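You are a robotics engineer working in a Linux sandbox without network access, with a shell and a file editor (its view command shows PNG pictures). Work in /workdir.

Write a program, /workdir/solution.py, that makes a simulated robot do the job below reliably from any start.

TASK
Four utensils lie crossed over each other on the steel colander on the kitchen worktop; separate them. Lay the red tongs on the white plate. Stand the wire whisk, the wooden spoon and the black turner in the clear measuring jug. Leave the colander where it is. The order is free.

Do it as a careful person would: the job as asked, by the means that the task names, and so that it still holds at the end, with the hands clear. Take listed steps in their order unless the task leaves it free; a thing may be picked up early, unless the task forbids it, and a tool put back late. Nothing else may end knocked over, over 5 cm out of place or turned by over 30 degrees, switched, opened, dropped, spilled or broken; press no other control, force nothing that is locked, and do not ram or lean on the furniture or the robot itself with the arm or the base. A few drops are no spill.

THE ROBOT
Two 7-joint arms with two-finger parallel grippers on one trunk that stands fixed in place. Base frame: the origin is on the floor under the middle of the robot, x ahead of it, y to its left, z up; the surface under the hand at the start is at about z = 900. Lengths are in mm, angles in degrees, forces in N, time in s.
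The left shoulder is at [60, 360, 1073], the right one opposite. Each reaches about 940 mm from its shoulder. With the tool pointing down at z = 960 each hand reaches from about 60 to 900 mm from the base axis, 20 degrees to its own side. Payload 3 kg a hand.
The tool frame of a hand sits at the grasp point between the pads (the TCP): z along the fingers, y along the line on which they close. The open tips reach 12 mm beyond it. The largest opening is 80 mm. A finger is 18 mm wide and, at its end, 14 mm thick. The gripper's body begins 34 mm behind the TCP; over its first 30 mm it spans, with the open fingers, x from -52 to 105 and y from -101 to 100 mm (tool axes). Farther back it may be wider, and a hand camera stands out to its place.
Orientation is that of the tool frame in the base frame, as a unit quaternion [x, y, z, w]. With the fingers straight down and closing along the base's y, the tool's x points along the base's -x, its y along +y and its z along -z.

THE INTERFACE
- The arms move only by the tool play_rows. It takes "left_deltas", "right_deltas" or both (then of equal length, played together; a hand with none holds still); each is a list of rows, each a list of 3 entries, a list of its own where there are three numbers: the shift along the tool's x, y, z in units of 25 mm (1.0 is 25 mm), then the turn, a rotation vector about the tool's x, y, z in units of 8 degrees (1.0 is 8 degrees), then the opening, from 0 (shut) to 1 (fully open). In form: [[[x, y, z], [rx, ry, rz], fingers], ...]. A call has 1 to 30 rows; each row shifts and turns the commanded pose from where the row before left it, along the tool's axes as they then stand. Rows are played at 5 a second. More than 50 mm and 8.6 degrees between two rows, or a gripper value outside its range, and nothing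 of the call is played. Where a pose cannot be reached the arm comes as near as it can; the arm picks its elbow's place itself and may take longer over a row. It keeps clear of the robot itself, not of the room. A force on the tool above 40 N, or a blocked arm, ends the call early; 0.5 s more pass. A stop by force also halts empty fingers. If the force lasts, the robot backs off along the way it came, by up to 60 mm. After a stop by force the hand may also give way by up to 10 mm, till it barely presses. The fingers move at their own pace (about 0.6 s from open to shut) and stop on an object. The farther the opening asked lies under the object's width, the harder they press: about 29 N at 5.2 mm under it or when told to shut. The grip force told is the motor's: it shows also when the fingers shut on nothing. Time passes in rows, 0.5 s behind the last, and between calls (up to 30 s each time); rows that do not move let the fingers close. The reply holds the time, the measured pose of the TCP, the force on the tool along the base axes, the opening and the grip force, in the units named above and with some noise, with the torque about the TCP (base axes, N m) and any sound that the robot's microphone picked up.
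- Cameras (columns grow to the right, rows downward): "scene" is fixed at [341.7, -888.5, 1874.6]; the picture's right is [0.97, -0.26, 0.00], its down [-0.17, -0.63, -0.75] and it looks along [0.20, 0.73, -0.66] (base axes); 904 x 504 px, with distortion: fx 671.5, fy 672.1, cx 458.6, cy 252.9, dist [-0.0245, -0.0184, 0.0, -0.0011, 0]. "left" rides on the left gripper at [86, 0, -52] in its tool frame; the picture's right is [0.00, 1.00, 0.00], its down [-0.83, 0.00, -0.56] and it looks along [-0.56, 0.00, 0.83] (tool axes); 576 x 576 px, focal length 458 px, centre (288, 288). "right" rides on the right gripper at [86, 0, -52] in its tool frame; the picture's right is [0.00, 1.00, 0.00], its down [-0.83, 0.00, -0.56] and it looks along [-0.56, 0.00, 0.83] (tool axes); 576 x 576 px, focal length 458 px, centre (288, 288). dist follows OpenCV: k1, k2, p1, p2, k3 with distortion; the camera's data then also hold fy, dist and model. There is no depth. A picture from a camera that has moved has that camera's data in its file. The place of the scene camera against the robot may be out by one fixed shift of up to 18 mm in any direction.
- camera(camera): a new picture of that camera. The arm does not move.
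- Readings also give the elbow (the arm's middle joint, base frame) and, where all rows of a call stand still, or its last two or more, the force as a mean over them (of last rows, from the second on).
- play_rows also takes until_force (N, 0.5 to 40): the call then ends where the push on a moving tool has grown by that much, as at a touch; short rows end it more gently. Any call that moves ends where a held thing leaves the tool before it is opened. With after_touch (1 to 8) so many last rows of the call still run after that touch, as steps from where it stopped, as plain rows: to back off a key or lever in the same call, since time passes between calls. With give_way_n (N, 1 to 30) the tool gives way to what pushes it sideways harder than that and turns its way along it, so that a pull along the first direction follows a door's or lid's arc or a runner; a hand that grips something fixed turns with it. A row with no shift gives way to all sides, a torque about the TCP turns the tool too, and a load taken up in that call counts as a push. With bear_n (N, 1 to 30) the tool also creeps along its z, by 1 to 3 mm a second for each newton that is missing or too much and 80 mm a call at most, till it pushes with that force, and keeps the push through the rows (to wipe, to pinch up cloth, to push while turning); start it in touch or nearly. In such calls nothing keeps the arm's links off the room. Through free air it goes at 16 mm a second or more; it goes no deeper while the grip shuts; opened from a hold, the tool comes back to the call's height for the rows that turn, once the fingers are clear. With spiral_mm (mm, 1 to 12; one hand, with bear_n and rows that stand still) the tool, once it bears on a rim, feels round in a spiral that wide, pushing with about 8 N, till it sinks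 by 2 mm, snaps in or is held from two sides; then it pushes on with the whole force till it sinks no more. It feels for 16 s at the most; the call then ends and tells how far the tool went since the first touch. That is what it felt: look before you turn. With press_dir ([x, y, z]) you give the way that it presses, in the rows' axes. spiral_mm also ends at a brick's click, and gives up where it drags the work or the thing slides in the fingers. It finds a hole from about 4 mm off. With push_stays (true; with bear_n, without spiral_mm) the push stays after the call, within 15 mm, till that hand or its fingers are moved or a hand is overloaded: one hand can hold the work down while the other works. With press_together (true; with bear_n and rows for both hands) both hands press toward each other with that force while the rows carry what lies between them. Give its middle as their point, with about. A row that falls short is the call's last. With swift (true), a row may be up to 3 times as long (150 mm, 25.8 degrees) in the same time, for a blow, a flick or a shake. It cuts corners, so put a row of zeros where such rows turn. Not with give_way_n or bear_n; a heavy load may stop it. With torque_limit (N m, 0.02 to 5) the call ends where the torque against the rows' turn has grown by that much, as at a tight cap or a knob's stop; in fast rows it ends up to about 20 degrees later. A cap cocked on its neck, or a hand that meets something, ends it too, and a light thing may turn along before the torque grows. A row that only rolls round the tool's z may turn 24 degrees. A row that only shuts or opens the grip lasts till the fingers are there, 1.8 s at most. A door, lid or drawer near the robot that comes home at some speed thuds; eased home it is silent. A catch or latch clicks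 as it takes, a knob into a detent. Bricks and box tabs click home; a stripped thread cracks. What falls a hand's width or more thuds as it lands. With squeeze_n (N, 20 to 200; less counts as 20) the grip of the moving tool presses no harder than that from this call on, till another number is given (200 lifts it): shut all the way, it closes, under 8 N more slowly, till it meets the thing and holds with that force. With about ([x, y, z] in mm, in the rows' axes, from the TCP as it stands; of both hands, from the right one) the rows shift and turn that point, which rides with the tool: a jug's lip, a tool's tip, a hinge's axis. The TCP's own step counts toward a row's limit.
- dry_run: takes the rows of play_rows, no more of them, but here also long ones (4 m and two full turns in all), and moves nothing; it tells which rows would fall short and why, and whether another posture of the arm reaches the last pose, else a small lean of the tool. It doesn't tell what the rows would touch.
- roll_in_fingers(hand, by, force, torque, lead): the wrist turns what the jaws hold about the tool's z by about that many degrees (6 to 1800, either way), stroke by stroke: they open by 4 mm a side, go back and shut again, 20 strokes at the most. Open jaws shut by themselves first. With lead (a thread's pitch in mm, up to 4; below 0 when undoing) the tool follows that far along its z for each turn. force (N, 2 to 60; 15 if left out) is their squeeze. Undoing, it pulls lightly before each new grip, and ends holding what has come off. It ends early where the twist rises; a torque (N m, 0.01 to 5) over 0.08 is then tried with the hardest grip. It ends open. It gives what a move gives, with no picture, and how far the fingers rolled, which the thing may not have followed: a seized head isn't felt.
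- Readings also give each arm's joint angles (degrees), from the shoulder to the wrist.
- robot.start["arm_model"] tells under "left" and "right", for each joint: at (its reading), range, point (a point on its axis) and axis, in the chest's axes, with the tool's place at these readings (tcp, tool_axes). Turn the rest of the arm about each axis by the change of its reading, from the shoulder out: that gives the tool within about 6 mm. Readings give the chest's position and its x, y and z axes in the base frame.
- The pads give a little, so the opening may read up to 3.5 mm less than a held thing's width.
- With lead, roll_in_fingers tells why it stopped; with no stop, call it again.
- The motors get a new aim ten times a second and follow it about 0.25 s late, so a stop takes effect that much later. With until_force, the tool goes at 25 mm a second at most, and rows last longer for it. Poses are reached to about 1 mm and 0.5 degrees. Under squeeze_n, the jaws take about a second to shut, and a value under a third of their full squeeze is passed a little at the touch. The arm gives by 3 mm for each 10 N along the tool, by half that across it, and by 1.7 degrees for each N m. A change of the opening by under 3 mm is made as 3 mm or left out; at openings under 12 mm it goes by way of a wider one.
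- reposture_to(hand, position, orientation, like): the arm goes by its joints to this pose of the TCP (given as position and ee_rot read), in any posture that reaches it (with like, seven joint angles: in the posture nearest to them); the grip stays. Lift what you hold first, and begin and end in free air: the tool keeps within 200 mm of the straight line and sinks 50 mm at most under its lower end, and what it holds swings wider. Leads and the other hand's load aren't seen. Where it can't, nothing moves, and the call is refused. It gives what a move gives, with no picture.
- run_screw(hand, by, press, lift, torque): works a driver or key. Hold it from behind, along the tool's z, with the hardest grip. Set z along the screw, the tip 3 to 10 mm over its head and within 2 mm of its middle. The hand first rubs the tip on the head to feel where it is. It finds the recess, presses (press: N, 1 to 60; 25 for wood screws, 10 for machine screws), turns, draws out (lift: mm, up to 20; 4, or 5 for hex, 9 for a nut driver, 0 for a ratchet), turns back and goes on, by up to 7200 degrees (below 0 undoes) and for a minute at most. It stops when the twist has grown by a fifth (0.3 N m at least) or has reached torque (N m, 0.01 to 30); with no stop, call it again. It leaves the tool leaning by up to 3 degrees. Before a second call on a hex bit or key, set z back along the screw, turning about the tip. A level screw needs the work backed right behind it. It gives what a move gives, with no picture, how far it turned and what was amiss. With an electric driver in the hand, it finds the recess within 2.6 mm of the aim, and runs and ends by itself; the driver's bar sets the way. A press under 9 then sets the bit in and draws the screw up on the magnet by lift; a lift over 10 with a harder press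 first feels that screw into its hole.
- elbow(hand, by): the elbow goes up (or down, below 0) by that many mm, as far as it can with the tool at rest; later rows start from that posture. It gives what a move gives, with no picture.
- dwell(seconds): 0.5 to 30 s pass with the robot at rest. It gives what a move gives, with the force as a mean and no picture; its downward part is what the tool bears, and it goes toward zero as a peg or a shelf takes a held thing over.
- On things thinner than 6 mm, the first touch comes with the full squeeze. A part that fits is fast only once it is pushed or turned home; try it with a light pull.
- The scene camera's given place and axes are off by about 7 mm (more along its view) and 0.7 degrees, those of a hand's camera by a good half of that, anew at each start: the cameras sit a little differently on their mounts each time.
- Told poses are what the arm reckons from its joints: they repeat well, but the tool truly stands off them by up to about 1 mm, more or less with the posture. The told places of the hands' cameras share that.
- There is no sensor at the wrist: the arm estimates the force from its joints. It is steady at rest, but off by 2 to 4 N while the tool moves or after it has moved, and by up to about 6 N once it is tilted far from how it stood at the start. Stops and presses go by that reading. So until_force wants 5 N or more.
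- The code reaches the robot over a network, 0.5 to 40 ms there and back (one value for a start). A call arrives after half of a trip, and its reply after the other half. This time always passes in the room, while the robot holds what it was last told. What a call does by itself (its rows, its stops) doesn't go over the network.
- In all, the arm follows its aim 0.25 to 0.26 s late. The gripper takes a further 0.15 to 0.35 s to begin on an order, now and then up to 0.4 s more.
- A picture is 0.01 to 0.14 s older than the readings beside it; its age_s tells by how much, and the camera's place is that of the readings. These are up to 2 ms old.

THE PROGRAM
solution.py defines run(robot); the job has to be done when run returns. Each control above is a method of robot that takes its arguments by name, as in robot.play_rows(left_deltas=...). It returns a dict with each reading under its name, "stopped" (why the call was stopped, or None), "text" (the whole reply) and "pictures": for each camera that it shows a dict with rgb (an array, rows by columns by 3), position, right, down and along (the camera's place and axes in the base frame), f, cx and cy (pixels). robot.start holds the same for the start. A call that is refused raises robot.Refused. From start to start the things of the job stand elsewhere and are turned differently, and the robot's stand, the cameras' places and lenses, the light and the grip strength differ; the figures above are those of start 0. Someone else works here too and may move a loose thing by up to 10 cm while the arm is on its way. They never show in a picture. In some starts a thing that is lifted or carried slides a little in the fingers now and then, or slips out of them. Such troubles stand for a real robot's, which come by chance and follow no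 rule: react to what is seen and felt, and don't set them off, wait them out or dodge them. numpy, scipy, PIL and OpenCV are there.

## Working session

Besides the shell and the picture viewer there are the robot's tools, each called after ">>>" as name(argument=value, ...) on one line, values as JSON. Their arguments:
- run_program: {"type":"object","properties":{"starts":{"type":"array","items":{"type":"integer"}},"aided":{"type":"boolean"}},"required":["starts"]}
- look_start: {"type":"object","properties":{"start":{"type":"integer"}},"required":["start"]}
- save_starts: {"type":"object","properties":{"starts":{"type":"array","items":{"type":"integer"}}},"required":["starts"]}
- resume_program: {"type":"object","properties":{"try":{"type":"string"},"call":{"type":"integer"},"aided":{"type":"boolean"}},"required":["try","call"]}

Start 0 reads:
time: 0.0
left_position: [505.2, 230.6, 1364.1]
left_ee_rot: [0.0, 1.0, 0.0, 0.0]
left_force: [0.0, 0.0, 0.0]
left_moment: [0.0, 0.0, 0.0]
left_grip_width: 80.1
left_finger_force: 0.1
left_joint angles: [7.4, -10.8, 7.4, 86.8, 1.5, 103.9, 15.0]
left_elbow: [80.1, 347.0, 1399.0]
right_position: [550.4, -307.4, 1323.0]
right_ee_rot: [0.0, 1.0, 0.0, 0.0]
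right_force: [0.0, 0.0, 0.0]
right_moment: [0.0, 0.0, 0.0]
right_grip_width: 80.1
right_finger_force: 0.0
right_joint angles: [3.8, -8.5, 2.1, 90.9, 0.3, 97.5, 5.9]
right_elbow: [94.8, -355.0, 1398.0]
chest position: [0.0, -0.0, 1073.0]
chest axes: [[1.0, -0.0002, 0.0], [0.0002, 1.0, 0.0], [0.0, 0.0, 1.0]]
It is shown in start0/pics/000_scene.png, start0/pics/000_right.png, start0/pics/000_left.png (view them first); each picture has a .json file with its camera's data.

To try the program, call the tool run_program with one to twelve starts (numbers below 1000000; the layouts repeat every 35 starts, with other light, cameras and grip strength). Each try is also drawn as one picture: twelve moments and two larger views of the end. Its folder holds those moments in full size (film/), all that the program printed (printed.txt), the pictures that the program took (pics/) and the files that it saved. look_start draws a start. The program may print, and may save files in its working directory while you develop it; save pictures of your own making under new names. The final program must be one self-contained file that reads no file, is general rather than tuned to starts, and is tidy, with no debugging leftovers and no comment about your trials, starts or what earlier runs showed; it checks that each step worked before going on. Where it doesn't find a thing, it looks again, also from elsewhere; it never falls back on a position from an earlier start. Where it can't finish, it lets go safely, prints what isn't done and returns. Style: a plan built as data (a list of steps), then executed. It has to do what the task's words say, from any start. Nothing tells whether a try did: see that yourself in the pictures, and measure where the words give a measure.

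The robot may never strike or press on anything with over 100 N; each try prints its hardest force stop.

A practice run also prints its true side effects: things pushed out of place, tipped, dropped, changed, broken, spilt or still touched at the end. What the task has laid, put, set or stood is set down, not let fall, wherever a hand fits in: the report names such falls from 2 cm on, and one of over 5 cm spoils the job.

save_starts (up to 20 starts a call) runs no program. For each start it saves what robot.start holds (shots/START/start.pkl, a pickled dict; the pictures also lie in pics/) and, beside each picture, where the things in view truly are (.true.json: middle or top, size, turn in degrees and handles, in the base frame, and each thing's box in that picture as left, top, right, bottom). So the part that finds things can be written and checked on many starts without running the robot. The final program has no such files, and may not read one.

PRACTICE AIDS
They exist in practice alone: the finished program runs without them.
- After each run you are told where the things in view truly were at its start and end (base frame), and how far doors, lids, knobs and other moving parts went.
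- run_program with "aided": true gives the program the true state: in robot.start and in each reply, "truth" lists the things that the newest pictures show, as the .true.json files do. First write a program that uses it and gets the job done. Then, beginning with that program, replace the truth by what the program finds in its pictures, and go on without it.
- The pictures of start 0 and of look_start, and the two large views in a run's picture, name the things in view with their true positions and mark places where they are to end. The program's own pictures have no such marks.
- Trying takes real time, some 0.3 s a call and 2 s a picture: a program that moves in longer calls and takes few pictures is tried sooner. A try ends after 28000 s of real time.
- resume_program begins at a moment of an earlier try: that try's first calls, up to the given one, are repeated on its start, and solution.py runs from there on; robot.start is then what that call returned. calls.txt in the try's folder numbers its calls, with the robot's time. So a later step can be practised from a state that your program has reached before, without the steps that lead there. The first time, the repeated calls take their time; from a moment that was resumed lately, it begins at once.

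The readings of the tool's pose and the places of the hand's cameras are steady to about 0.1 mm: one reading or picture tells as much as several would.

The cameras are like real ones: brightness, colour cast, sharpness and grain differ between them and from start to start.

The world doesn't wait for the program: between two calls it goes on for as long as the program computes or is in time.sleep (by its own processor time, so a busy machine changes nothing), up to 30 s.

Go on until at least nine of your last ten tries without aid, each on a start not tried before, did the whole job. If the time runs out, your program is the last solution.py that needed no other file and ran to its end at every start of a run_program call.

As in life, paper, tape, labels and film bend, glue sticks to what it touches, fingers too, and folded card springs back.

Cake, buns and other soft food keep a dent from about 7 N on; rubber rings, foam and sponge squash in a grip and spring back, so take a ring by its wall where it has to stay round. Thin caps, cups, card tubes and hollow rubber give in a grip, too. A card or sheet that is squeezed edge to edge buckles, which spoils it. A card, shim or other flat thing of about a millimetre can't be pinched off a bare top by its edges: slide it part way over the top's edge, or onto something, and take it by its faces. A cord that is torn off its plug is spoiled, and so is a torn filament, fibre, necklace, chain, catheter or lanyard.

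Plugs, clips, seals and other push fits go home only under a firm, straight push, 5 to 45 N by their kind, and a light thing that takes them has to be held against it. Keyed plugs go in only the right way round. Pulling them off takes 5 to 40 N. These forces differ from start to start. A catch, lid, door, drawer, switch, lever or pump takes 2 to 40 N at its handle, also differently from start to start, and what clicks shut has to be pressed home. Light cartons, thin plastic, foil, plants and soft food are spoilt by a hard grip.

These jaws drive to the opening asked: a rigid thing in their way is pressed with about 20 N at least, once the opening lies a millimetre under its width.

```bash
cd /workdir; ls -laR . | head -50; cat start0/pics/*.json; nproc; free -g; python3 -c "import sys; print(sys.version)"; pip list 2>/dev/null
```

```text
.:
total 16
drwxr-xr-x  4 agent agent 4096 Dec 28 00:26 .
drwxr-xr-x 22 root  root  4096 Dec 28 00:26 ..
drwxr-xr-x  2 agent agent 4096 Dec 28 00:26 pics
drwxr-xr-x  3 agent agent 4096 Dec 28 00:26 start0

./pics:
total 8
drwxr-xr-x 2 agent agent 4096 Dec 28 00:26 .
drwxr-xr-x 4 agent agent 4096 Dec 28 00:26 ..

./start0:
total 12
drwxr-xr-x 3 agent agent 4096 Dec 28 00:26 .
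drwxr-xr-x 4 agent agent 4096 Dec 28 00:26 ..
drwxr-xr-x 2 agent agent 4096 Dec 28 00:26 pics

./start0/pics:
total 1520
drwxr-xr-x 2 agent agent   4096 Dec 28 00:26 .
drwxr-xr-x 3 agent agent   4096 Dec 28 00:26 ..
-rw-r--r-- 1 agent agent    194 Jan  1  1970 000_left.json
-rw-r--r-- 1 agent agent 396304 Jan  1  1970 000_left.png
-rw-r--r-- 1 agent agent    196 Jan  1  1970 000_right.json
-rw-r--r-- 1 agent agent 476874 Jan  1  1970 000_right.png
-rw-r--r-- 1 agent agent    273 Jan  1  1970 000_scene.json
-rw-r--r-- 1 agent agent 656409 Jan  1  1970 000_scene.png
{"position": [418.9, 230.5, 1416.0], "right": [0.0017, 1.0, -0.0011], "down": [0.8267, -0.0007, 0.5626], "along": [0.5626, -0.0018, -0.8267], "f": 458.1, "cx": 288.0, "cy": 288.0, "age_s": 0.03}{"position": [463.8, -306.7, 1375.0], "right": [0.0019, 1.0, -0.0004], "down": [0.8261, -0.0013, 0.5635], "along": [0.5635, -0.0014, -0.8261], "f": 458.1, "cx": 288.0, "cy": 288.0, "age_s": 0.032}{"position": [341.7, -888.5, 1874.6], "right": [0.9655, -0.2603, 0.0], "down": [-0.1709, -0.634, -0.7542], "along": [0.1963, 0.7282, -0.6567], "f": 671.5, "cx": 458.6, "cy": 252.9, "fy": 672.1, "dist": [-0.0245, -0.0184, 0.0, -0.0011, 0], "model": "radial", "age_s": 0.118}2
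               total        used        free      shared  buff/cache   available
Mem:               3           0           3           0           0           3
Swap:              0           0           0
3.13.15 (main, Aug  5 2026, 12:25:43) [GCC 15.3.0]
```

View /workdir/start0/pics/000_scene.png

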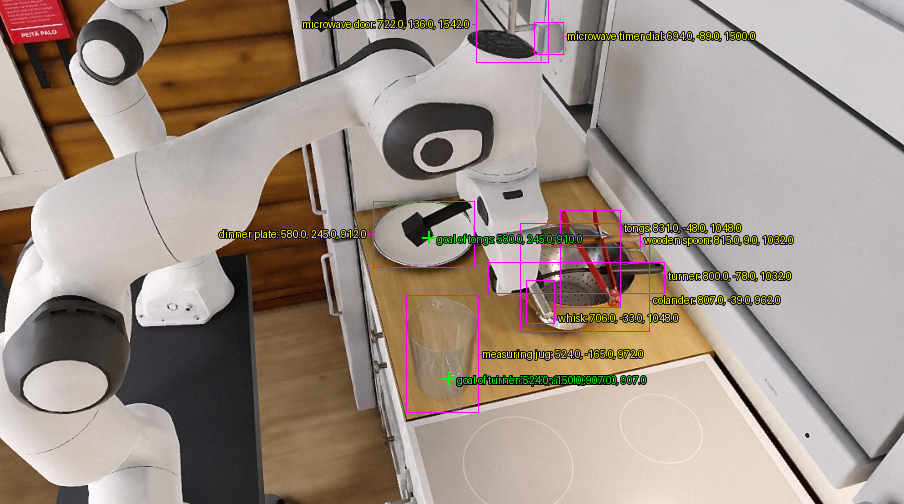

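View /workdir/start0/pics/000_right.png

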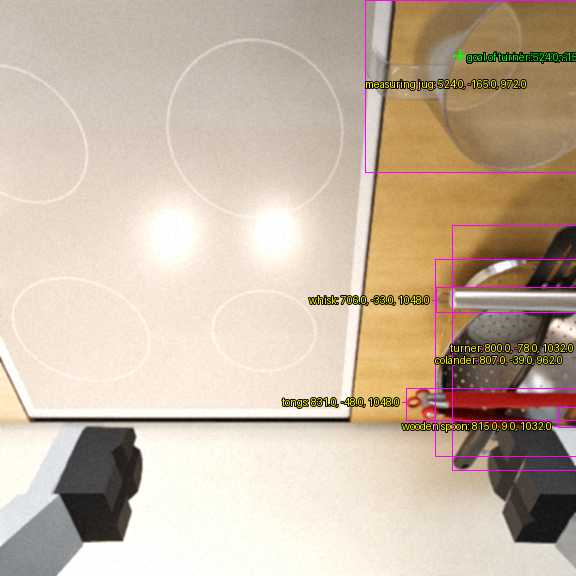

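View /workdir/start0/pics/000_left.png

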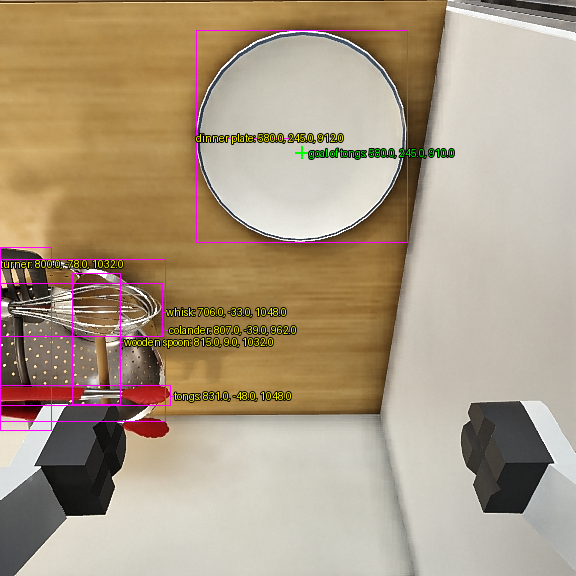

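>>> save_starts(starts=[0,1,2,3,4,5,6,7,8,9,10,11,12,13,14,15,16,17,18,19])

```text
shots/0: start.pkl, pics/000_scene.true.json, pics/000_right.true.json, pics/000_left.true.json
shots/1: start.pkl, pics/000_scene.true.json, pics/000_right.true.json, pics/000_left.true.json
shots/2: start.pkl, pics/000_scene.true.json, pics/000_right.true.json, pics/000_left.true.json
shots/3: start.pkl, pics/000_scene.true.json, pics/000_right.true.json, pics/000_left.true.json
shots/4: start.pkl, pics/000_scene.true.json, pics/000_right.true.json, pics/000_left.true.json
shots/5: start.pkl, pics/000_scene.true.json, pics/000_right.true.json, pics/000_left.true.json
shots/6: start.pkl, pics/000_scene.true.json, pics/000_right.true.json, pics/000_left.true.json
shots/7: start.pkl, pics/000_scene.true.json, pics/000_right.true.json, pics/000_left.true.json
shots/8: start.pkl, pics/000_scene.true.json, pics/000_right.true.json, pics/000_left.true.json
shots/9: start.pkl, pics/000_scene.true.json, pics/000_right.true.json, pics/000_left.true.json
shots/10: start.pkl, pics/000_scene.true.json, pics/000_right.true.json, pics/000_left.true.json
shots/11: start.pkl, pics/000_scene.true.json, pics/000_right.true.json, pics/000_left.true.json
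shots/12: start.pkl, pics/000_scene.true.json, pics/000_right.true.json, pics/000_left.true.json
shots/13: start.pkl, pics/000_scene.true.json, pics/000_right.true.json, pics/000_left.true.json
shots/14: start.pkl, pics/000_scene.true.json, pics/000_right.true.json, pics/000_left.true.json
shots/15: start.pkl, pics/000_scene.true.json, pics/000_right.true.json, pics/000_left.true.json
shots/16: start.pkl, pics/000_scene.true.json, pics/000_right.true.json, pics/000_left.true.json
shots/17: start.pkl, pics/000_scene.true.json, pics/000_right.true.json, pics/000_left.true.json
shots/18: start.pkl, pics/000_scene.true.json, pics/000_right.true.json, pics/000_left.true.json
shots/19: start.pkl, pics/000_scene.true.json, pics/000_right.true.json, pics/000_left.true.json
```

```bash
cd /workdir; ls -R shots | head -30; ls pics | head; python3 -c "
import numpy, scipy, cv2, PIL; print(numpy.__version__, scipy.__version__, cv2.__version__, PIL.__version__)
import pkgutil; print([m.name for m in pkgutil.iter_modules() if 'site-packages' in str(m.module_finder)])"; which gcc g++ cc
```

```text
shots:
0
1
10
11
12
13
14
15
16
17
18
19
2
3
4
5
6
7
8
9

shots/0:
pics
start.pkl

shots/0/pics:
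000_left.json
000_left.png
000_left.true.json
2.3.5 1.16.1 4.12.0 12.3.0
['OpenGL', 'PIL', 'absl', 'etils', 'fsspec', 'glfw', 'importlib_resources', 'mujoco', 'numpy', 'scipy', 'typing_extensions', 'zipp']which: no gcc in (/usr/local/sbin:/usr/local/bin:/usr/sbin:/usr/bin:/sbin:/bin)
which: no g++ in (/usr/local/sbin:/usr/local/bin:/usr/sbin:/usr/bin:/sbin:/bin)
which: no cc in (/usr/local/sbin:/usr/local/bin:/usr/sbin:/usr/bin:/sbin:/bin)
```

>>> save_starts(starts=[20,21,22,23,24,25,26,27,28,29,30,31,32,33,34,35,36])

```text
shots/20: start.pkl, pics/000_scene.true.json, pics/000_right.true.json, pics/000_left.true.json
shots/21: start.pkl, pics/000_scene.true.json, pics/000_right.true.json, pics/000_left.true.json
shots/22: start.pkl, pics/000_scene.true.json, pics/000_right.true.json, pics/000_left.true.json
shots/23: start.pkl, pics/000_scene.true.json, pics/000_right.true.json, pics/000_left.true.json
shots/24: start.pkl, pics/000_scene.true.json, pics/000_right.true.json, pics/000_left.true.json
shots/25: start.pkl, pics/000_scene.true.json, pics/000_right.true.json, pics/000_left.true.json
shots/26: start.pkl, pics/000_scene.true.json, pics/000_right.true.json, pics/000_left.true.json
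shots/27: start.pkl, pics/000_scene.true.json, pics/000_right.true.json, pics/000_left.true.json
shots/28: start.pkl, pics/000_scene.true.json, pics/000_right.true.json, pics/000_left.true.json
shots/29: start.pkl, pics/000_scene.true.json, pics/000_right.true.json, pics/000_left.true.json
shots/30: start.pkl, pics/000_scene.true.json, pics/000_right.true.json, pics/000_left.true.json
shots/31: start.pkl, pics/000_scene.true.json, pics/000_right.true.json, pics/000_left.true.json
shots/32: start.pkl, pics/000_scene.true.json, pics/000_right.true.json, pics/000_left.true.json
shots/33: start.pkl, pics/000_scene.true.json, pics/000_right.true.json, pics/000_left.true.json
shots/34: start.pkl, pics/000_scene.true.json, pics/000_right.true.json, pics/000_left.true.json
shots/35: start.pkl, pics/000_scene.true.json, pics/000_right.true.json, pics/000_left.true.json
shots/36: start.pkl, pics/000_scene.true.json, pics/000_right.true.json, pics/000_left.true.json
```

```bash
cd /workdir; cat shots/0/pics/000_scene.true.json; echo; python3 -c "
import pickle
d=pickle.load(open('shots/0/start.pkl','rb'))
for k,v in d.items():
    if k!='pictures': print(k, ':', v)
for k,v in d['pictures'].items(): print(k, {a:(b if a!='rgb' else b.shape) for a,b in v.items()})
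"
```

```text
{"time_s": 0.0, "things": [{"name": "tongs", "centre": [831.0, -48.0, 1048.0], "size": [269.0, 45.0, 30.0], "yaw": 81.0, "tilt": 3, "foot_top_z": [1027.0, 1069.0], "handles": [[840.0, -82.0, 1050.0]], "box": [560, 210, 620, 307]}, {"name": "dinner plate", "centre": [580.0, 245.0, 912.0], "size": [230.0, 219.0, 24.0], "yaw": -90.0, "tilt": 0, "foot_top_z": [900.0, 924.0], "box": [373, 201, 474, 267]}, {"name": "whisk", "centre": [706.0, -33.0, 1048.0], "size": [289.0, 56.0, 53.0], "yaw": 100.0, "tilt": 105, "foot_top_z": [989.0, 1106.0], "handles": [[707.0, -113.0, 1035.0]], "box": [526, 280, 554, 323]}, {"name": "measuring jug", "centre": [524.0, -165.0, 972.0], "size": [173.0, 120.0, 145.0], "yaw": -90.0, "tilt": 0, "foot_top_z": [900.0, 1045.0], "handles": [[524.0, -245.0, 980.0]], "box": [406, 295, 478, 412]}, {"name": "wooden spoon", "centre": [815.0, 9.0, 1032.0], "size": [299.0, 48.0, 16.0], "yaw": 170.0, "tilt": 6, "foot_top_z": [1021.0, 1043.0], "handles": [[874.0, -1.0, 1031.0]], "box": [541, 235, 640, 247]}, {"name": "turner", "centre": [800.0, -78.0, 1032.0], "size": [327.0, 77.0, 19.0], "yaw": 170.0, "tilt": 2, "foot_top_z": [1020.0, 1045.0], "handles": [[904.0, -96.0, 1033.0]], "box": [488, 262, 664, 293]}, {"name": "colander", "centre": [807.0, -39.0, 962.0], "size": [300.0, 236.0, 125.0], "yaw": 170.0, "tilt": 0, "foot_top_z": [900.0, 1025.0], "handles": [[662.0, -15.0, 1021.0], [952.0, -64.0, 1021.0]], "box": [520, 223, 649, 331]}, {"name": "microwave door", "centre": [722.0, 136.0, 1542.0], "handles": [[670.0, -4.0, 1542.0]], "moves": "turns", "axis": [0.0, 0.0, -1.0], "pivot": [708.0, 303.0, 1536.0], "now": 0.0, "shut_open": [0.0, 100.0], "box": [476, -10, 548, 62]}, {"name": "microwave timer dial", "centre": [694.0, -89.0, 1500.0], "handles":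 [[694.0, -89.0, 1500.0]], "moves": "turns", "axis": [1.0, 0.0, 0.0], "pivot": [708.0, -89.0, 1500.0], "now": 0.0, "shut_open": [0.0, 300.0], "box": [534, 22, 563, 54]}]}
stopped : None
text : time: 0.0
left_position: [505.2, 230.6, 1364.1]
left_ee_rot: [0.0, 1.0, 0.0, 0.0]
left_force: [0.0, 0.0, 0.0]
left_moment: [0.0, 0.0, 0.0]
left_grip_width: 80.1
left_finger_force: 0.1
left_joint angles: [7.4, -10.8, 7.4, 86.8, 1.5, 103.9, 15.0]
left_elbow: [80.1, 347.0, 1399.0]
right_position: [550.4, -307.4, 1323.0]
right_ee_rot: [0.0, 1.0, 0.0, 0.0]
right_force: [0.0, 0.0, 0.0]
right_moment: [0.0, 0.0, 0.0]
right_grip_width: 80.1
right_finger_force: 0.0
right_joint angles: [3.8, -8.5, 2.1, 90.9, 0.3, 97.5, 5.9]
right_elbow: [94.8, -355.0, 1398.0]
chest position: [0.0, -0.0, 1073.0]
chest axes: [[1.0, -0.0002, 0.0], [0.0002, 1.0, 0.0], [0.0, 0.0, 1.0]]
time : 0.0
left_position : [505.2, 230.6, 1364.1]
left_ee_rot : [0.0, 1.0, 0.0, 0.0]
left_force : [0.0, 0.0, 0.0]
left_moment : [0.0, 0.0, 0.0]
left_grip_width : 80.1
left_finger_force : 0.1
left_joint angles : [7.4, -10.8, 7.4, 86.8, 1.5, 103.9, 15.0]
left_elbow : [80.1, 347.0, 1399.0]
right_position : [550.4, -307.4, 1323.0]
right_ee_rot : [0.0, 1.0, 0.0, 0.0]
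right_force : [0.0, 0.0, 0.0]
right_moment : [0.0, 0.0, 0.0]
right_grip_width : 80.1
right_finger_force : 0.0
right_joint angles : [3.8, -8.5, 2.1, 90.9, 0.3, 97.5, 5.9]
right_elbow : [94.8, -355.0, 1398.0]
chest position : [0.0, -0.0, 1073.0]
chest axes : [[1.0, -0.0002, 0.0], [0.0002, 1.0, 0.0], [0.0, 0.0, 1.0]]
arm_model : {'left': {'at': [7.4, -10.77, 7.36, 86.79, 1.47, 103.9, 14.99], 'range': [[-164.0, 164.0], [-99.0, 99.0], [-164.0, 164.0], [6.0, 174.0], [-164.0, 164.0], [-33.0, 179.0], [-209.0, 119.0]], 'point': [[60.0, 360.0, 0.0], [60.0, 360.0, 0.0], [1.5, 367.6, 310.4], [79.8, 346.8, 325.7], [420.3, 253.6, 497.9], [420.3, 253.6, 497.9], [505.2, 230.8, 390.9]], 'axis': [[0.0, 0.0, -1.0], [0.1288, 0.9917, 0.0], [0.1853, -0.0241, -0.9824], [0.2525, 0.9673, 0.0239], [-0.9378, 0.2508, -0.24], [0.2585, 0.966, -0.0009], [0.0006, 0.0008, 1.0]], 'slides': [False, False, False, False, False, False, False], 'tcp': [505.2, 230.7, 290.9], 'tool_axes': [[-1.0, -0.0001, 0.0006], [-0.0001, 1.0, -0.0008], [-0.0006, -0.0008, -1.0]]}, 'right': {'at': [3.77, -8.47, 2.09, 90.93, 0.32, 97.51, 5.87], 'range': [[-164.0, 164.0], [-99.0, 99.0], [-164.0, 164.0], [6.0, 174.0], [-164.0, 164.0], [-33.0, 179.0], [-209.0, 119.0]], 'point': [[60.0, -360.0, 0.0], [60.0, -360.0, 0.0], [13.6, -363.1, 312.6], [94.7, -354.7, 324.7], [462.6, -316.4, 456.8], [462.6, -316.4, 456.8], [550.2, -307.3, 349.9]], 'axis': [[0.0, 0.0, 1.0], [-0.0658, 0.9978, 0.0], [-0.1469, -0.0097, 0.9891], [-0.1017, 0.9948, -0.0054], [0.9862, 0.1015, 0.1311], [-0.1024, 0.9947, 0.0003], [0.0003, 0.0003, -1.0]], 'slides': [False, False, False, False, False, False, False], 'tcp': [550.2, -307.3, 249.9], 'tool_axes': [[-1.0, -0.0001, -0.0003], [-0.0001, 1.0, 0.0003], [0.0003, 0.0003, -1.0]]}}
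scene {'position': array([ 341.7, -888.5, 1874.6]), 'right': array([ 0.9655, -0.2603,  0.    ]), 'down': array([-0.1709, -0.634 , -0.7542]), 'along': array([ 0.1963,  0.7282, -0.6567]), 'f': 671.5, 'cx': 458.6, 'cy': 252.9, 'fy': 672.1, 'dist': array([-0.0245, -0.0184,  0.    , -0.0011,  0.    ]), 'model': 'radial', 'age_s': 0.118, 'rgb': (504, 904, 3)}
right {'position': array([ 463.8, -306.7, 1375. ]), 'right': array([ 1.9e-03,  1.0e+00, -4.0e-04]), 'down': array([ 0.8261, -0.0013,  0.5635]), 'along': array([ 0.5635, -0.0014, -0.8261]), 'f': 458.1, 'cx': 288.0, 'cy': 288.0, 'age_s': 0.032, 'rgb': (576, 576, 3)}
left {'position': array([ 418.9,  230.5, 1416. ]), 'right': array([ 0.0017,  1.    , -0.0011]), 'down': array([ 8.267e-01, -7.000e-04,  5.626e-01]), 'along': array([ 0.5626, -0.0018, -0.8267]), 'f': 458.1, 'cx': 288.0, 'cy': 288.0, 'age_s': 0.03, 'rgb': (576, 576, 3)}
```

```bash
cd /workdir; cat > tab.py <<'E'
import json,pickle,numpy as np
for s in range(37):
    T={}
    for c in ('scene','left','right'):
        for t in json.load(open(f'shots/{s}/pics/000_{c}.true.json'))['things']: T[t['name']]=t
    d=pickle.load(open(f'shots/{s}/start.pkl','rb'))
    print(s, 'L',d['left_position'],'R',d['right_position'],'cam',d['pictures']['scene']['position'], d['chest position'])
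    for n in ['colander','measuring jug','dinner plate','tongs','whisk','wooden spoon','turner']:
        t=T.get(n)
        if t: print('   ',n[:8].ljust(8),[int(x) for x in t['centre']],[int(x) for x in t['size']],int(t['yaw']),t['tilt'],[int(x) for x in t['foot_top_z']],[[int(x) for x in h] for h in t.get('handles',[])][:1])
    print('    other',[(n,T[n]['centre']) for n in T if n not in ['colander','measuring jug','dinner plate','tongs','whisk','wooden spoon','turner','microwave timer dial']])
E
python3 tab.py | head -150
```

```text
0 L [505.2, 230.6, 1364.1] R [550.4, -307.4, 1323.0] cam [ 341.7 -888.5 1874.6] [0.0, -0.0, 1073.0]
    colander [807, -39, 962] [300, 236, 125] 170 0 [900, 1025] [[662, -15, 1021]]
    measurin [524, -165, 972] [173, 120, 145] -90 0 [900, 1045] [[524, -245, 980]]
    dinner p [580, 245, 912] [230, 219, 24] -90 0 [900, 924] []
    tongs    [831, -48, 1048] [269, 45, 30] 81 3 [1027, 1069] [[840, -82, 1050]]
    whisk    [706, -33, 1048] [289, 56, 53] 100 105 [989, 1106] [[707, -113, 1035]]
    wooden s [815, 9, 1032] [299, 48, 16] 170 6 [1021, 1043] [[874, -1, 1031]]
    turner   [800, -78, 1032] [327, 77, 19] 170 2 [1020, 1045] [[904, -96, 1033]]
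    other [('microwave door', [722.0, 136.0, 1542.0])]
1 L [447.8, 186.9, 1275.6] R [453.1, -287.7, 1263.0] cam [ 551.9 -975.6 1808.2] [-0.0, -0.1, 1073.1]
    colander [810, -90, 962] [300, 236, 125] 0 0 [900, 1025] [[957, -90, 1021]]
    measurin [777, -280, 972] [173, 120, 145] -178 0 [900, 1045] [[697, -282, 980]]
    dinner p [730, 145, 912] [230, 219, 24] -90 0 [900, 924] []
    tongs    [785, -85, 1048] [269, 45, 30] -90 3 [1027, 1069] [[770, -54, 1050]]
    whisk    [899, -87, 1044] [289, 56, 53] -79 142 [976, 1112] [[892, -7, 1036]]
    wooden s [810, -140, 1032] [299, 48, 16] 0 6 [1021, 1043] [[751, -139, 1031]]
    turner   [811, -51, 1032] [327, 77, 19] 0 2 [1020, 1045] [[705, -50, 1033]]
    other []
2 L [538.9, 162.5, 1271.0] R [489.8, -296.8, 1347.0] cam [ 546.4 -814.5 1571.6] [0.1, 0.2, 1073.0]
    colander [923, -198, 962] [300, 236, 125] -100 0 [900, 1025] [[897, -343, 1021]]
    measurin [666, -261, 972] [173, 120, 145] 18 0 [900, 1045] [[742, -236, 980]]
    dinner p [730, 145, 912] [230, 219, 24] -90 0 [900, 924] []
    tongs    [932, -174, 1048] [269, 45, 30] 170 3 [1027, 1069] [[966, -165, 1050]]
    whisk    [910, -286, 1044] [289, 56, 53] -179 142 [976, 1112] [[990, -293, 1036]]
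    wooden s [874, -189, 1032] [299, 48, 16] -100 6 [1021, 1043] [[885, -131, 1031]]
    turner   [962, -206, 1032] [327, 77, 19] -100 2 [1020, 1045] [[981, -102, 1033]]
    other [('hood light switch', [875.0, -380.0, 1395.0])]
3 L [474.4, 102.9, 1285.5] R [495.1, -343.9, 1333.1] cam [ 610.3 -592.8 1776. ] [-0.1, 0.1, 1073.1]
    colander [863, -120, 962] [300, 236, 125] -9 0 [900, 1025] [[1008, -143, 1021]]
    measurin [624, -265, 972] [173, 120, 145] -90 0 [900, 1045] [[624, -345, 980]]
    dinner p [663, 173, 912] [230, 219, 24] -170 0 [900, 924] []
    tongs    [839, -112, 1048] [269, 45, 30] -99 3 [1027, 1069] [[829, -78, 1050]]
    whisk    [951, -131, 1044] [289, 56, 53] -87 142 [976, 1112] [[957, -50, 1036]]
    wooden s [856, -169, 1032] [299, 48, 16] -9 6 [1021, 1043] [[797, -160, 1031]]
    turner   [870, -81, 1032] [327, 77, 19] -9 2 [1020, 1045] [[766, -65, 1033]]
    other [('microwave door', [822.0, 36.0, 1542.0])]
4 L [511.9, 156.5, 1344.4] R [444.1, -194.8, 1340.4] cam [ 436.8 -554.8 1732.1] [0.1, 0.0, 1072.9]
    colander [891, -62, 962] [300, 236, 125] 180 0 [900, 1025] [[744, -61, 1021]]
    measurin [614, -198, 972] [173, 120, 145] -36 0 [900, 1045] [[679, -245, 980]]
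    dinner p [672, 216, 912] [230, 219, 24] -10 0 [900, 924] []
    tongs    [916, -67, 1048] [269, 45, 30] 90 3 [1027, 1069] [[931, -99, 1050]]
    whisk    [802, -64, 1044] [289, 56, 53] 101 142 [976, 1112] [[809, -145, 1036]]
    wooden s [891, -13, 1032] [299, 48, 16] 180 6 [1021, 1043] [[951, -13, 1031]]
    turner   [890, -102, 1032] [327, 77, 19] 179 2 [1020, 1045] [[995, -103, 1033]]
    other [('microwave door', [822.0, 86.0, 1542.0])]
5 L [524.6, 180.3, 1278.2] R [529.7, -365.0, 1358.0] cam [ 656.1 -675.1 1699. ] [0.0, -0.1, 1072.9]
    colander [832, -161, 962] [300, 236, 125] -85 0 [900, 1025] [[845, -308, 1021]]
    measurin [607, -259, 972] [173, 120, 145] 167 0 [900, 1045] [[529, -240, 980]]
    dinner p [758, 169, 912] [230, 219, 24] -151 0 [900, 924] []
    tongs    [834, -136, 1048] [269, 45, 30] -175 3 [1027, 1069] [[865, -118, 1050]]
    whisk    [843, -249, 1044] [289, 56, 53] -164 142 [976, 1112] [[922, -235, 1036]]
    wooden s [783, -166, 1032] [299, 48, 16] -85 6 [1021, 1043] [[778, -106, 1031]]
    turner   [871, -158, 1032] [327, 77, 19] -85 2 [1020, 1045] [[862, -53, 1033]]
    other [('microwave door', [822.0, 36.0, 1542.0])]
6 L [472.4, 111.0, 1362.9] R [456.5, -305.1, 1282.9] cam [ 560.1 -978.3 1899.5] [0.1, -0.1, 1072.9]
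    colander [891, -179, 962] [300, 236, 125] 177 0 [900, 1025] [[744, -171, 1021]]
    measurin [624, -265, 972] [173, 120, 145] -90 0 [900, 1045] [[624, -345, 980]]
    dinner p [779, 155, 912] [230, 219, 24] -2 0 [900, 924] []
    tongs    [916, -185, 1048] [269, 45, 30] 87 3 [1027, 1069] [[929, -217, 1050]]
    whisk    [802, -178, 1044] [289, 56, 53] 98 142 [976, 1112] [[805, -258, 1036]]
    wooden s [893, -130, 1032] [299, 48, 16] 177 6 [1021, 1043] [[953, -133, 1031]]
    turner   [888, -218, 1032] [327, 77, 19] 177 2 [1020, 1045] [[994, -224, 1033]]
    other [('microwave door', [822.0, 36.0, 1542.0])]
7 L [443.1, 198.3, 1340.9] R [519.7, -242.8, 1326.4] cam [ 639.  -608.6 1677.7] [0.1, -0.1, 1072.9]
    colander [760, -40, 962] [300, 236, 125] 0 0 [900, 1025] [[907, -40, 1021]]
    measurin [641, -214, 972] [173, 120, 145] -86 0 [900, 1045] [[647, -294, 980]]
    dinner p [680, 195, 912] [230, 219, 24] -90 0 [900, 924] []
    tongs    [733, -34, 1052] [269, 45, 30] -90 4 [1028, 1075] [[718, -2, 1050]]
    whisk    [851, -35, 1044] [289, 56, 53] -77 142 [976, 1112] [[842, 45, 1035]]
    wooden s [760, -89, 1032] [299, 48, 16] 0 6 [1021, 1043] [[700, -89, 1031]]
    turner   [761, -1, 1032] [327, 77, 19] 0 2 [1020, 1045] [[655, 0, 1033]]
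    other [('microwave door', [822.0, 86.0, 1542.0])]
8 L [456.7, 163.7, 1308.8] R [550.2, -259.0, 1266.3] cam [ 518.5 -862.3 1938.5] [0.0, -0.0, 1072.8]
    colander [810, -90, 962] [300, 236, 125] 0 0 [900, 1025] [[957, -90, 1021]]
    measurin [674, -265, 972] [173, 120, 145] -90 0 [900, 1045] [[674, -345, 980]]
    dinner p [850, 177, 912] [230, 219, 24] 0 0 [900, 924] []
    tongs    [785, -85, 1048] [269, 45, 30] -90 3 [1027, 1069] [[770, -54, 1050]]
    whisk    [899, -87, 1044] [289, 56, 53] -79 142 [976, 1112] [[892, -7, 1036]]
    wooden s [810, -140, 1032] [299, 48, 16] 0 6 [1021, 1043] [[751, -139, 1031]]
    turner   [811, -51, 1032] [327, 77, 19] 0 2 [1020, 1045] [[705, -50, 1033]]
    other [('microwave power dial', [844.0, -189.0, 1590.0])]
9 L [573.1, 214.3, 1301.4] R [590.1, -290.3, 1303.7] cam [ 426.4 -638.8 1561.3] [0.0, 0.0, 1072.9]
    colander [760, -40, 962] [300, 236, 125] 0 0 [900, 1025] [[907, -40, 1021]]
    measurin [829, -218, 972] [173, 120, 145] -171 0 [900, 1045] [[750, -231, 980]]
    dinner p [711, 220, 912] [230, 219, 24] -88 0 [900, 924] []
    tongs    [735, -35, 1048] [269, 45, 30] -90 3 [1027, 1069] [[720, -4, 1050]]
    whisk    [832, -40, 1042] [289, 56, 53] -96 166 [982, 1103] [[842, 41, 1036]]
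    wooden s [760, -90, 1032] [299, 48, 16] 0 1 [1023, 1041] [[701, -90, 1031]]
    turner   [761, -1, 1032] [327, 77, 19] 0 2 [1020, 1045] [[655, 0, 1033]]
    other [('hood light switch', [825.0, -330.0, 1395.0]), ('microwave door', [822.0, 86.0, 1542.0])]
10 L [534.5, 224.4, 1349.1] R [605.1, -321.0, 1262.3] cam [  516.5 -1029.   1730.1] [-0.1, -0.0, 1072.9]
    colander [810, -90, 962] [300, 236, 125] 0 0 [900, 1025] [[957, -90, 1021]]
    measurin [674, -265, 972] [173, 120, 145] -90 0 [900, 1045] [[674, -345, 980]]
    dinner p [735, 173, 912] [230, 219, 24] 97 0 [900, 924] []
    tongs    [785, -85, 1048] [269, 45, 30] -90 3 [1027, 1069] [[770, -54, 1050]]
    whisk    [899, -87, 1044] [289, 56, 53] -79 142 [976, 1112] [[892, -7, 1036]]
    wooden s [810, -139, 1032] [299, 48, 16] 0 6 [1021, 1043] [[751, -139, 1031]]
    turner   [811, -50, 1032] [327, 77, 19] 0 2 [1020, 1045] [[705, -50, 1033]]
    other [('fridge door', [563.0, 635.0, 1317.0]), ('microwave door', [872.0, 36.0, 1542.0])]
11 L [440.2, 204.2, 1300.8] R [561.7, -274.2, 1302.0] cam [ 450.2 -865.7 1904.3] [0.2, -0.0, 1072.9]
    colander [710, -40, 962] [300, 236, 125] 0 0 [900, 1025] [[857, -40, 1021]]
    measurin [585, -212, 972] [173, 120, 145] -163 0 [900, 1045] [[508, -236, 980]]
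    dinner p [655, 220, 912] [230, 219, 24] -94 0 [900, 924] []
    tongs    [683, -34, 1052] [269, 45, 30] -90 4 [1028, 1075] [[669, -2, 1050]]
    whisk    [847, -15, 1050] [289, 56, 53] -64 3 [1022, 1079] [[810, 57, 1037]]
    wooden s [710, -88, 1032] [299, 48, 16] 0 15 [1018, 1046] [[651, -88, 1031]]
    turner   [711, 0, 1032] [327, 77, 19] 0 2 [1020, 1045] [[605, 0, 1033]]
    other [('microwave power dial', [744.0, -138.0, 1590.0]), ('microwave door', [772.0, 86.0, 1542.0])]
12 L [546.8, 182.5, 1263.4] R [551.8, -174.2, 1309.2] cam [ 516.8 -561.9 1654.1] [0.1, 0.2, 1073.1]
    colander [836, -19, 962] [300, 236, 125] -178 0 [900, 1025] [[689, -25, 1021]]
    measurin [576, -60, 972] [173, 120, 145] -104 0 [900, 1045] [[557, -138, 980]]
    dinner p [580, 245, 912] [230, 219, 24] -90 0 [900, 924] []
    tongs    [862, -23, 1048] [269, 45, 30] 93 3 [1027, 1069] [[878, -54, 1050]]
    whisk    [748, -27, 1043] [289, 56, 53] 102 151 [975, 1112] [[758, -107, 1035]]
    wooden s [834, 30, 1032] [299, 48, 16] -178 6 [1021, 1043] [[893, 32, 1031]]
    turner   [837, -59, 1032] [327, 77, 19] -178 2 [1020, 1045] [[942, -54, 1033]]
    other [('microwave door', [722.0, 136.0, 1542.0])]
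13 L [516.9, 226.2, 1263.2] R [565.4, -268.5, 1269.5] cam [ 645.1 -689.  1618.7] [-0.0, -0.0, 1073.0]
    colander [810, -90, 962] [300, 236, 125] 0 0 [900, 1025] [[957, -90, 1021]]
    measurin [674, -265, 972] [173, 120, 145] -90 0 [900, 1045] [[674, -345, 980]]
    dinner p [815, 173, 912] [230, 219, 24] 11 0 [900, 924] []
    tongs    [785, -85, 1048] [269, 45, 30] -90 3 [1027, 1069] [[770, -54, 1050]]
    whisk    [899, -87, 1044] [289, 56, 53] -79 142 [976, 1112] [[892, -7, 1036]]
    wooden s [810, -139, 1032] [299, 48, 16] 0 6 [1021, 1043] [[751, -139, 1031]]
    turner   [811, -50, 1032] [327, 77, 19] 0 2 [1020, 1045] [[705, -50, 1033]]
    other [('fridge door', [563.0, 635.0, 1317.0])]
14 L [474.0, 103.7, 1272.9] R [506.6, -254.1, 1296.3] cam [ 362.2 -851.1 1939. ] [0.2, -0.0, 1073.0]
    colander [710, -90, 962] [300, 236, 125] 0 0 [900, 1025] [[857, -90, 1021]]
    measurin [569, -271, 972] [173, 120, 145] -168 0 [900, 1045] [[490, -288, 980]]
    dinner p [630, 145, 912] [230, 219, 24] -90 0 [900, 924] []
    tongs    [685, -85, 1048] [269, 45, 30] -90 3 [1027, 1069] [[670, -54, 1050]]
    whisk    [799, -87, 1044] [289, 56, 53] -79 142 [976, 1112] [[792, -7, 1036]]
    wooden s [710, -140, 1032] [299, 48, 16] 0 6 [1021, 1043] [[651, -139, 1031]]
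    turner   [711, -51, 1032] [327, 77, 19] 0 2 [1020, 1045] [[605, -50, 1033]]
    other [('microwave power dial', [744.0, -189.0, 1590.0]), ('microwave door', [772.0, 36.0, 1542.0])]
15 L [510.4, 167.6, 1274.5] R [502.9, -331.5, 1330.0] cam [ 583.4 -753.7 2080.8] [-0.2, -0.1, 1072.8]
    colander [810, -90, 962] [300, 236, 125] 0 0 [900, 1025] [[957, -90, 1021]]
    measurin [746, -270, 972] [173, 120, 145] -7 0 [900, 1045] [[826, -280, 980]]
    dinner p [730, 145, 912] [230, 219, 24] -90 0 [900, 924] []
    tongs    [783, -84, 1052] [269, 45, 30] -90 4 [1028, 1075] [[768, -52, 1050]]
    whisk    [900, -85, 1043] [289, 56, 53] -80 154 [975, 1112] [[892, -5, 1035]]
    wooden s [810, -139, 1032] [299, 48, 16] 0 6 [1021, 1043] [[750, -139, 1031]]
    turner   [811, -50, 1032] [327, 77, 19] 0 2 [1020, 1045] [[705, -50, 1033]]
    other []
16 L [544.7, 166.5, 1308.6] R [501.6, -297.4, 1310.8] cam [ 642.9 -625.  1708.3] [0.1, 0.1, 1073.1]
    colander [810, -90, 962] [300, 236, 125] 0 0 [900, 1025] [[957, -90, 1021]]
    measurin [724, -270, 972] [173, 120, 145] 167 0 [900, 1045] [[646, -253, 980]]
    dinner p [730, 145, 912] [230, 219, 24] -90 0 [900, 924] []
    tongs    [783, -84, 1051] [269, 45, 30] -90 4 [1028, 1075] [[768, -52, 1050]]
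    whisk    [902, -83, 1043] [289, 56, 53] -78 153 [974, 1112] [[892, -3, 1034]]Traceback (most recent call last):
  File "/workdir/tab.py", line 10, in <module>
    if t: print('   ',n[:8].ljust(8),[int(x) for x in t['centre']],[int(x) for x in t['size']],int(t['yaw']),t['tilt'],[int(x) for x in t['foot_top_z']],[[int(x) for x in h] for h in t.get('handles',[])][:1])
          ~~~~~^^^^^^^^^^^^^^^^^^^^^^^^^^^^^^^^^^^^^^^^^^^^^^^^^^^^^^^^^^^^^^^^^^^^^^^^^^^^^^^^^^^^^^^^^^^^^^^^^^^^^^^^^^^^^^^^^^^^^^^^^^^^^^^^^^^^^^^^^^^^^^^^^^^^^^^^^^^^^^^^^^^^^^^^^^^^^^^^^^^^^^^^^^^^^^^^^
BrokenPipeError: [Errno 32] Broken pipe
```

```bash
cd /workdir; mkdir -p v; cat > mont.py <<'E'
import sys,cv2,numpy as np
def mont(ims,cols,w=None):
    if w: ims=[cv2.resize(i,(w,int(i.shape[0]*w/i.shape[1])),interpolation=cv2.INTER_AREA) for i in ims]
    h=max(i.shape[0] for i in ims);W=max(i.shape[1] for i in ims)
    rows=(len(ims)+cols-1)//cols
    o=np.zeros((rows*h,cols*W,3),np.uint8)
    for k,i in enumerate(ims):
        o[k//cols*h:k//cols*h+i.shape[0],k%cols*W:k%cols*W+i.shape[1]]=i
    return o
if __name__=='__main__':
    out,cols,w=sys.argv[1],int(sys.argv[2]),int(sys.argv[3])
    ims=[]
    for f in sys.argv[4:]:
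        i=cv2.imread(f); cv2.putText(i,'/'.join(f.split('/')[-3:]),(3,14),0,0.5,(0,255,0),1); ims.append(i)
    cv2.imwrite(out,mont(ims,cols,w or None))
E
python3 mont.py v/a.png 3 640 shots/{0,1,2,3,4,5,6,7,8,9,10,11}/pics/000_scene.png
```

```text
(no output)
```

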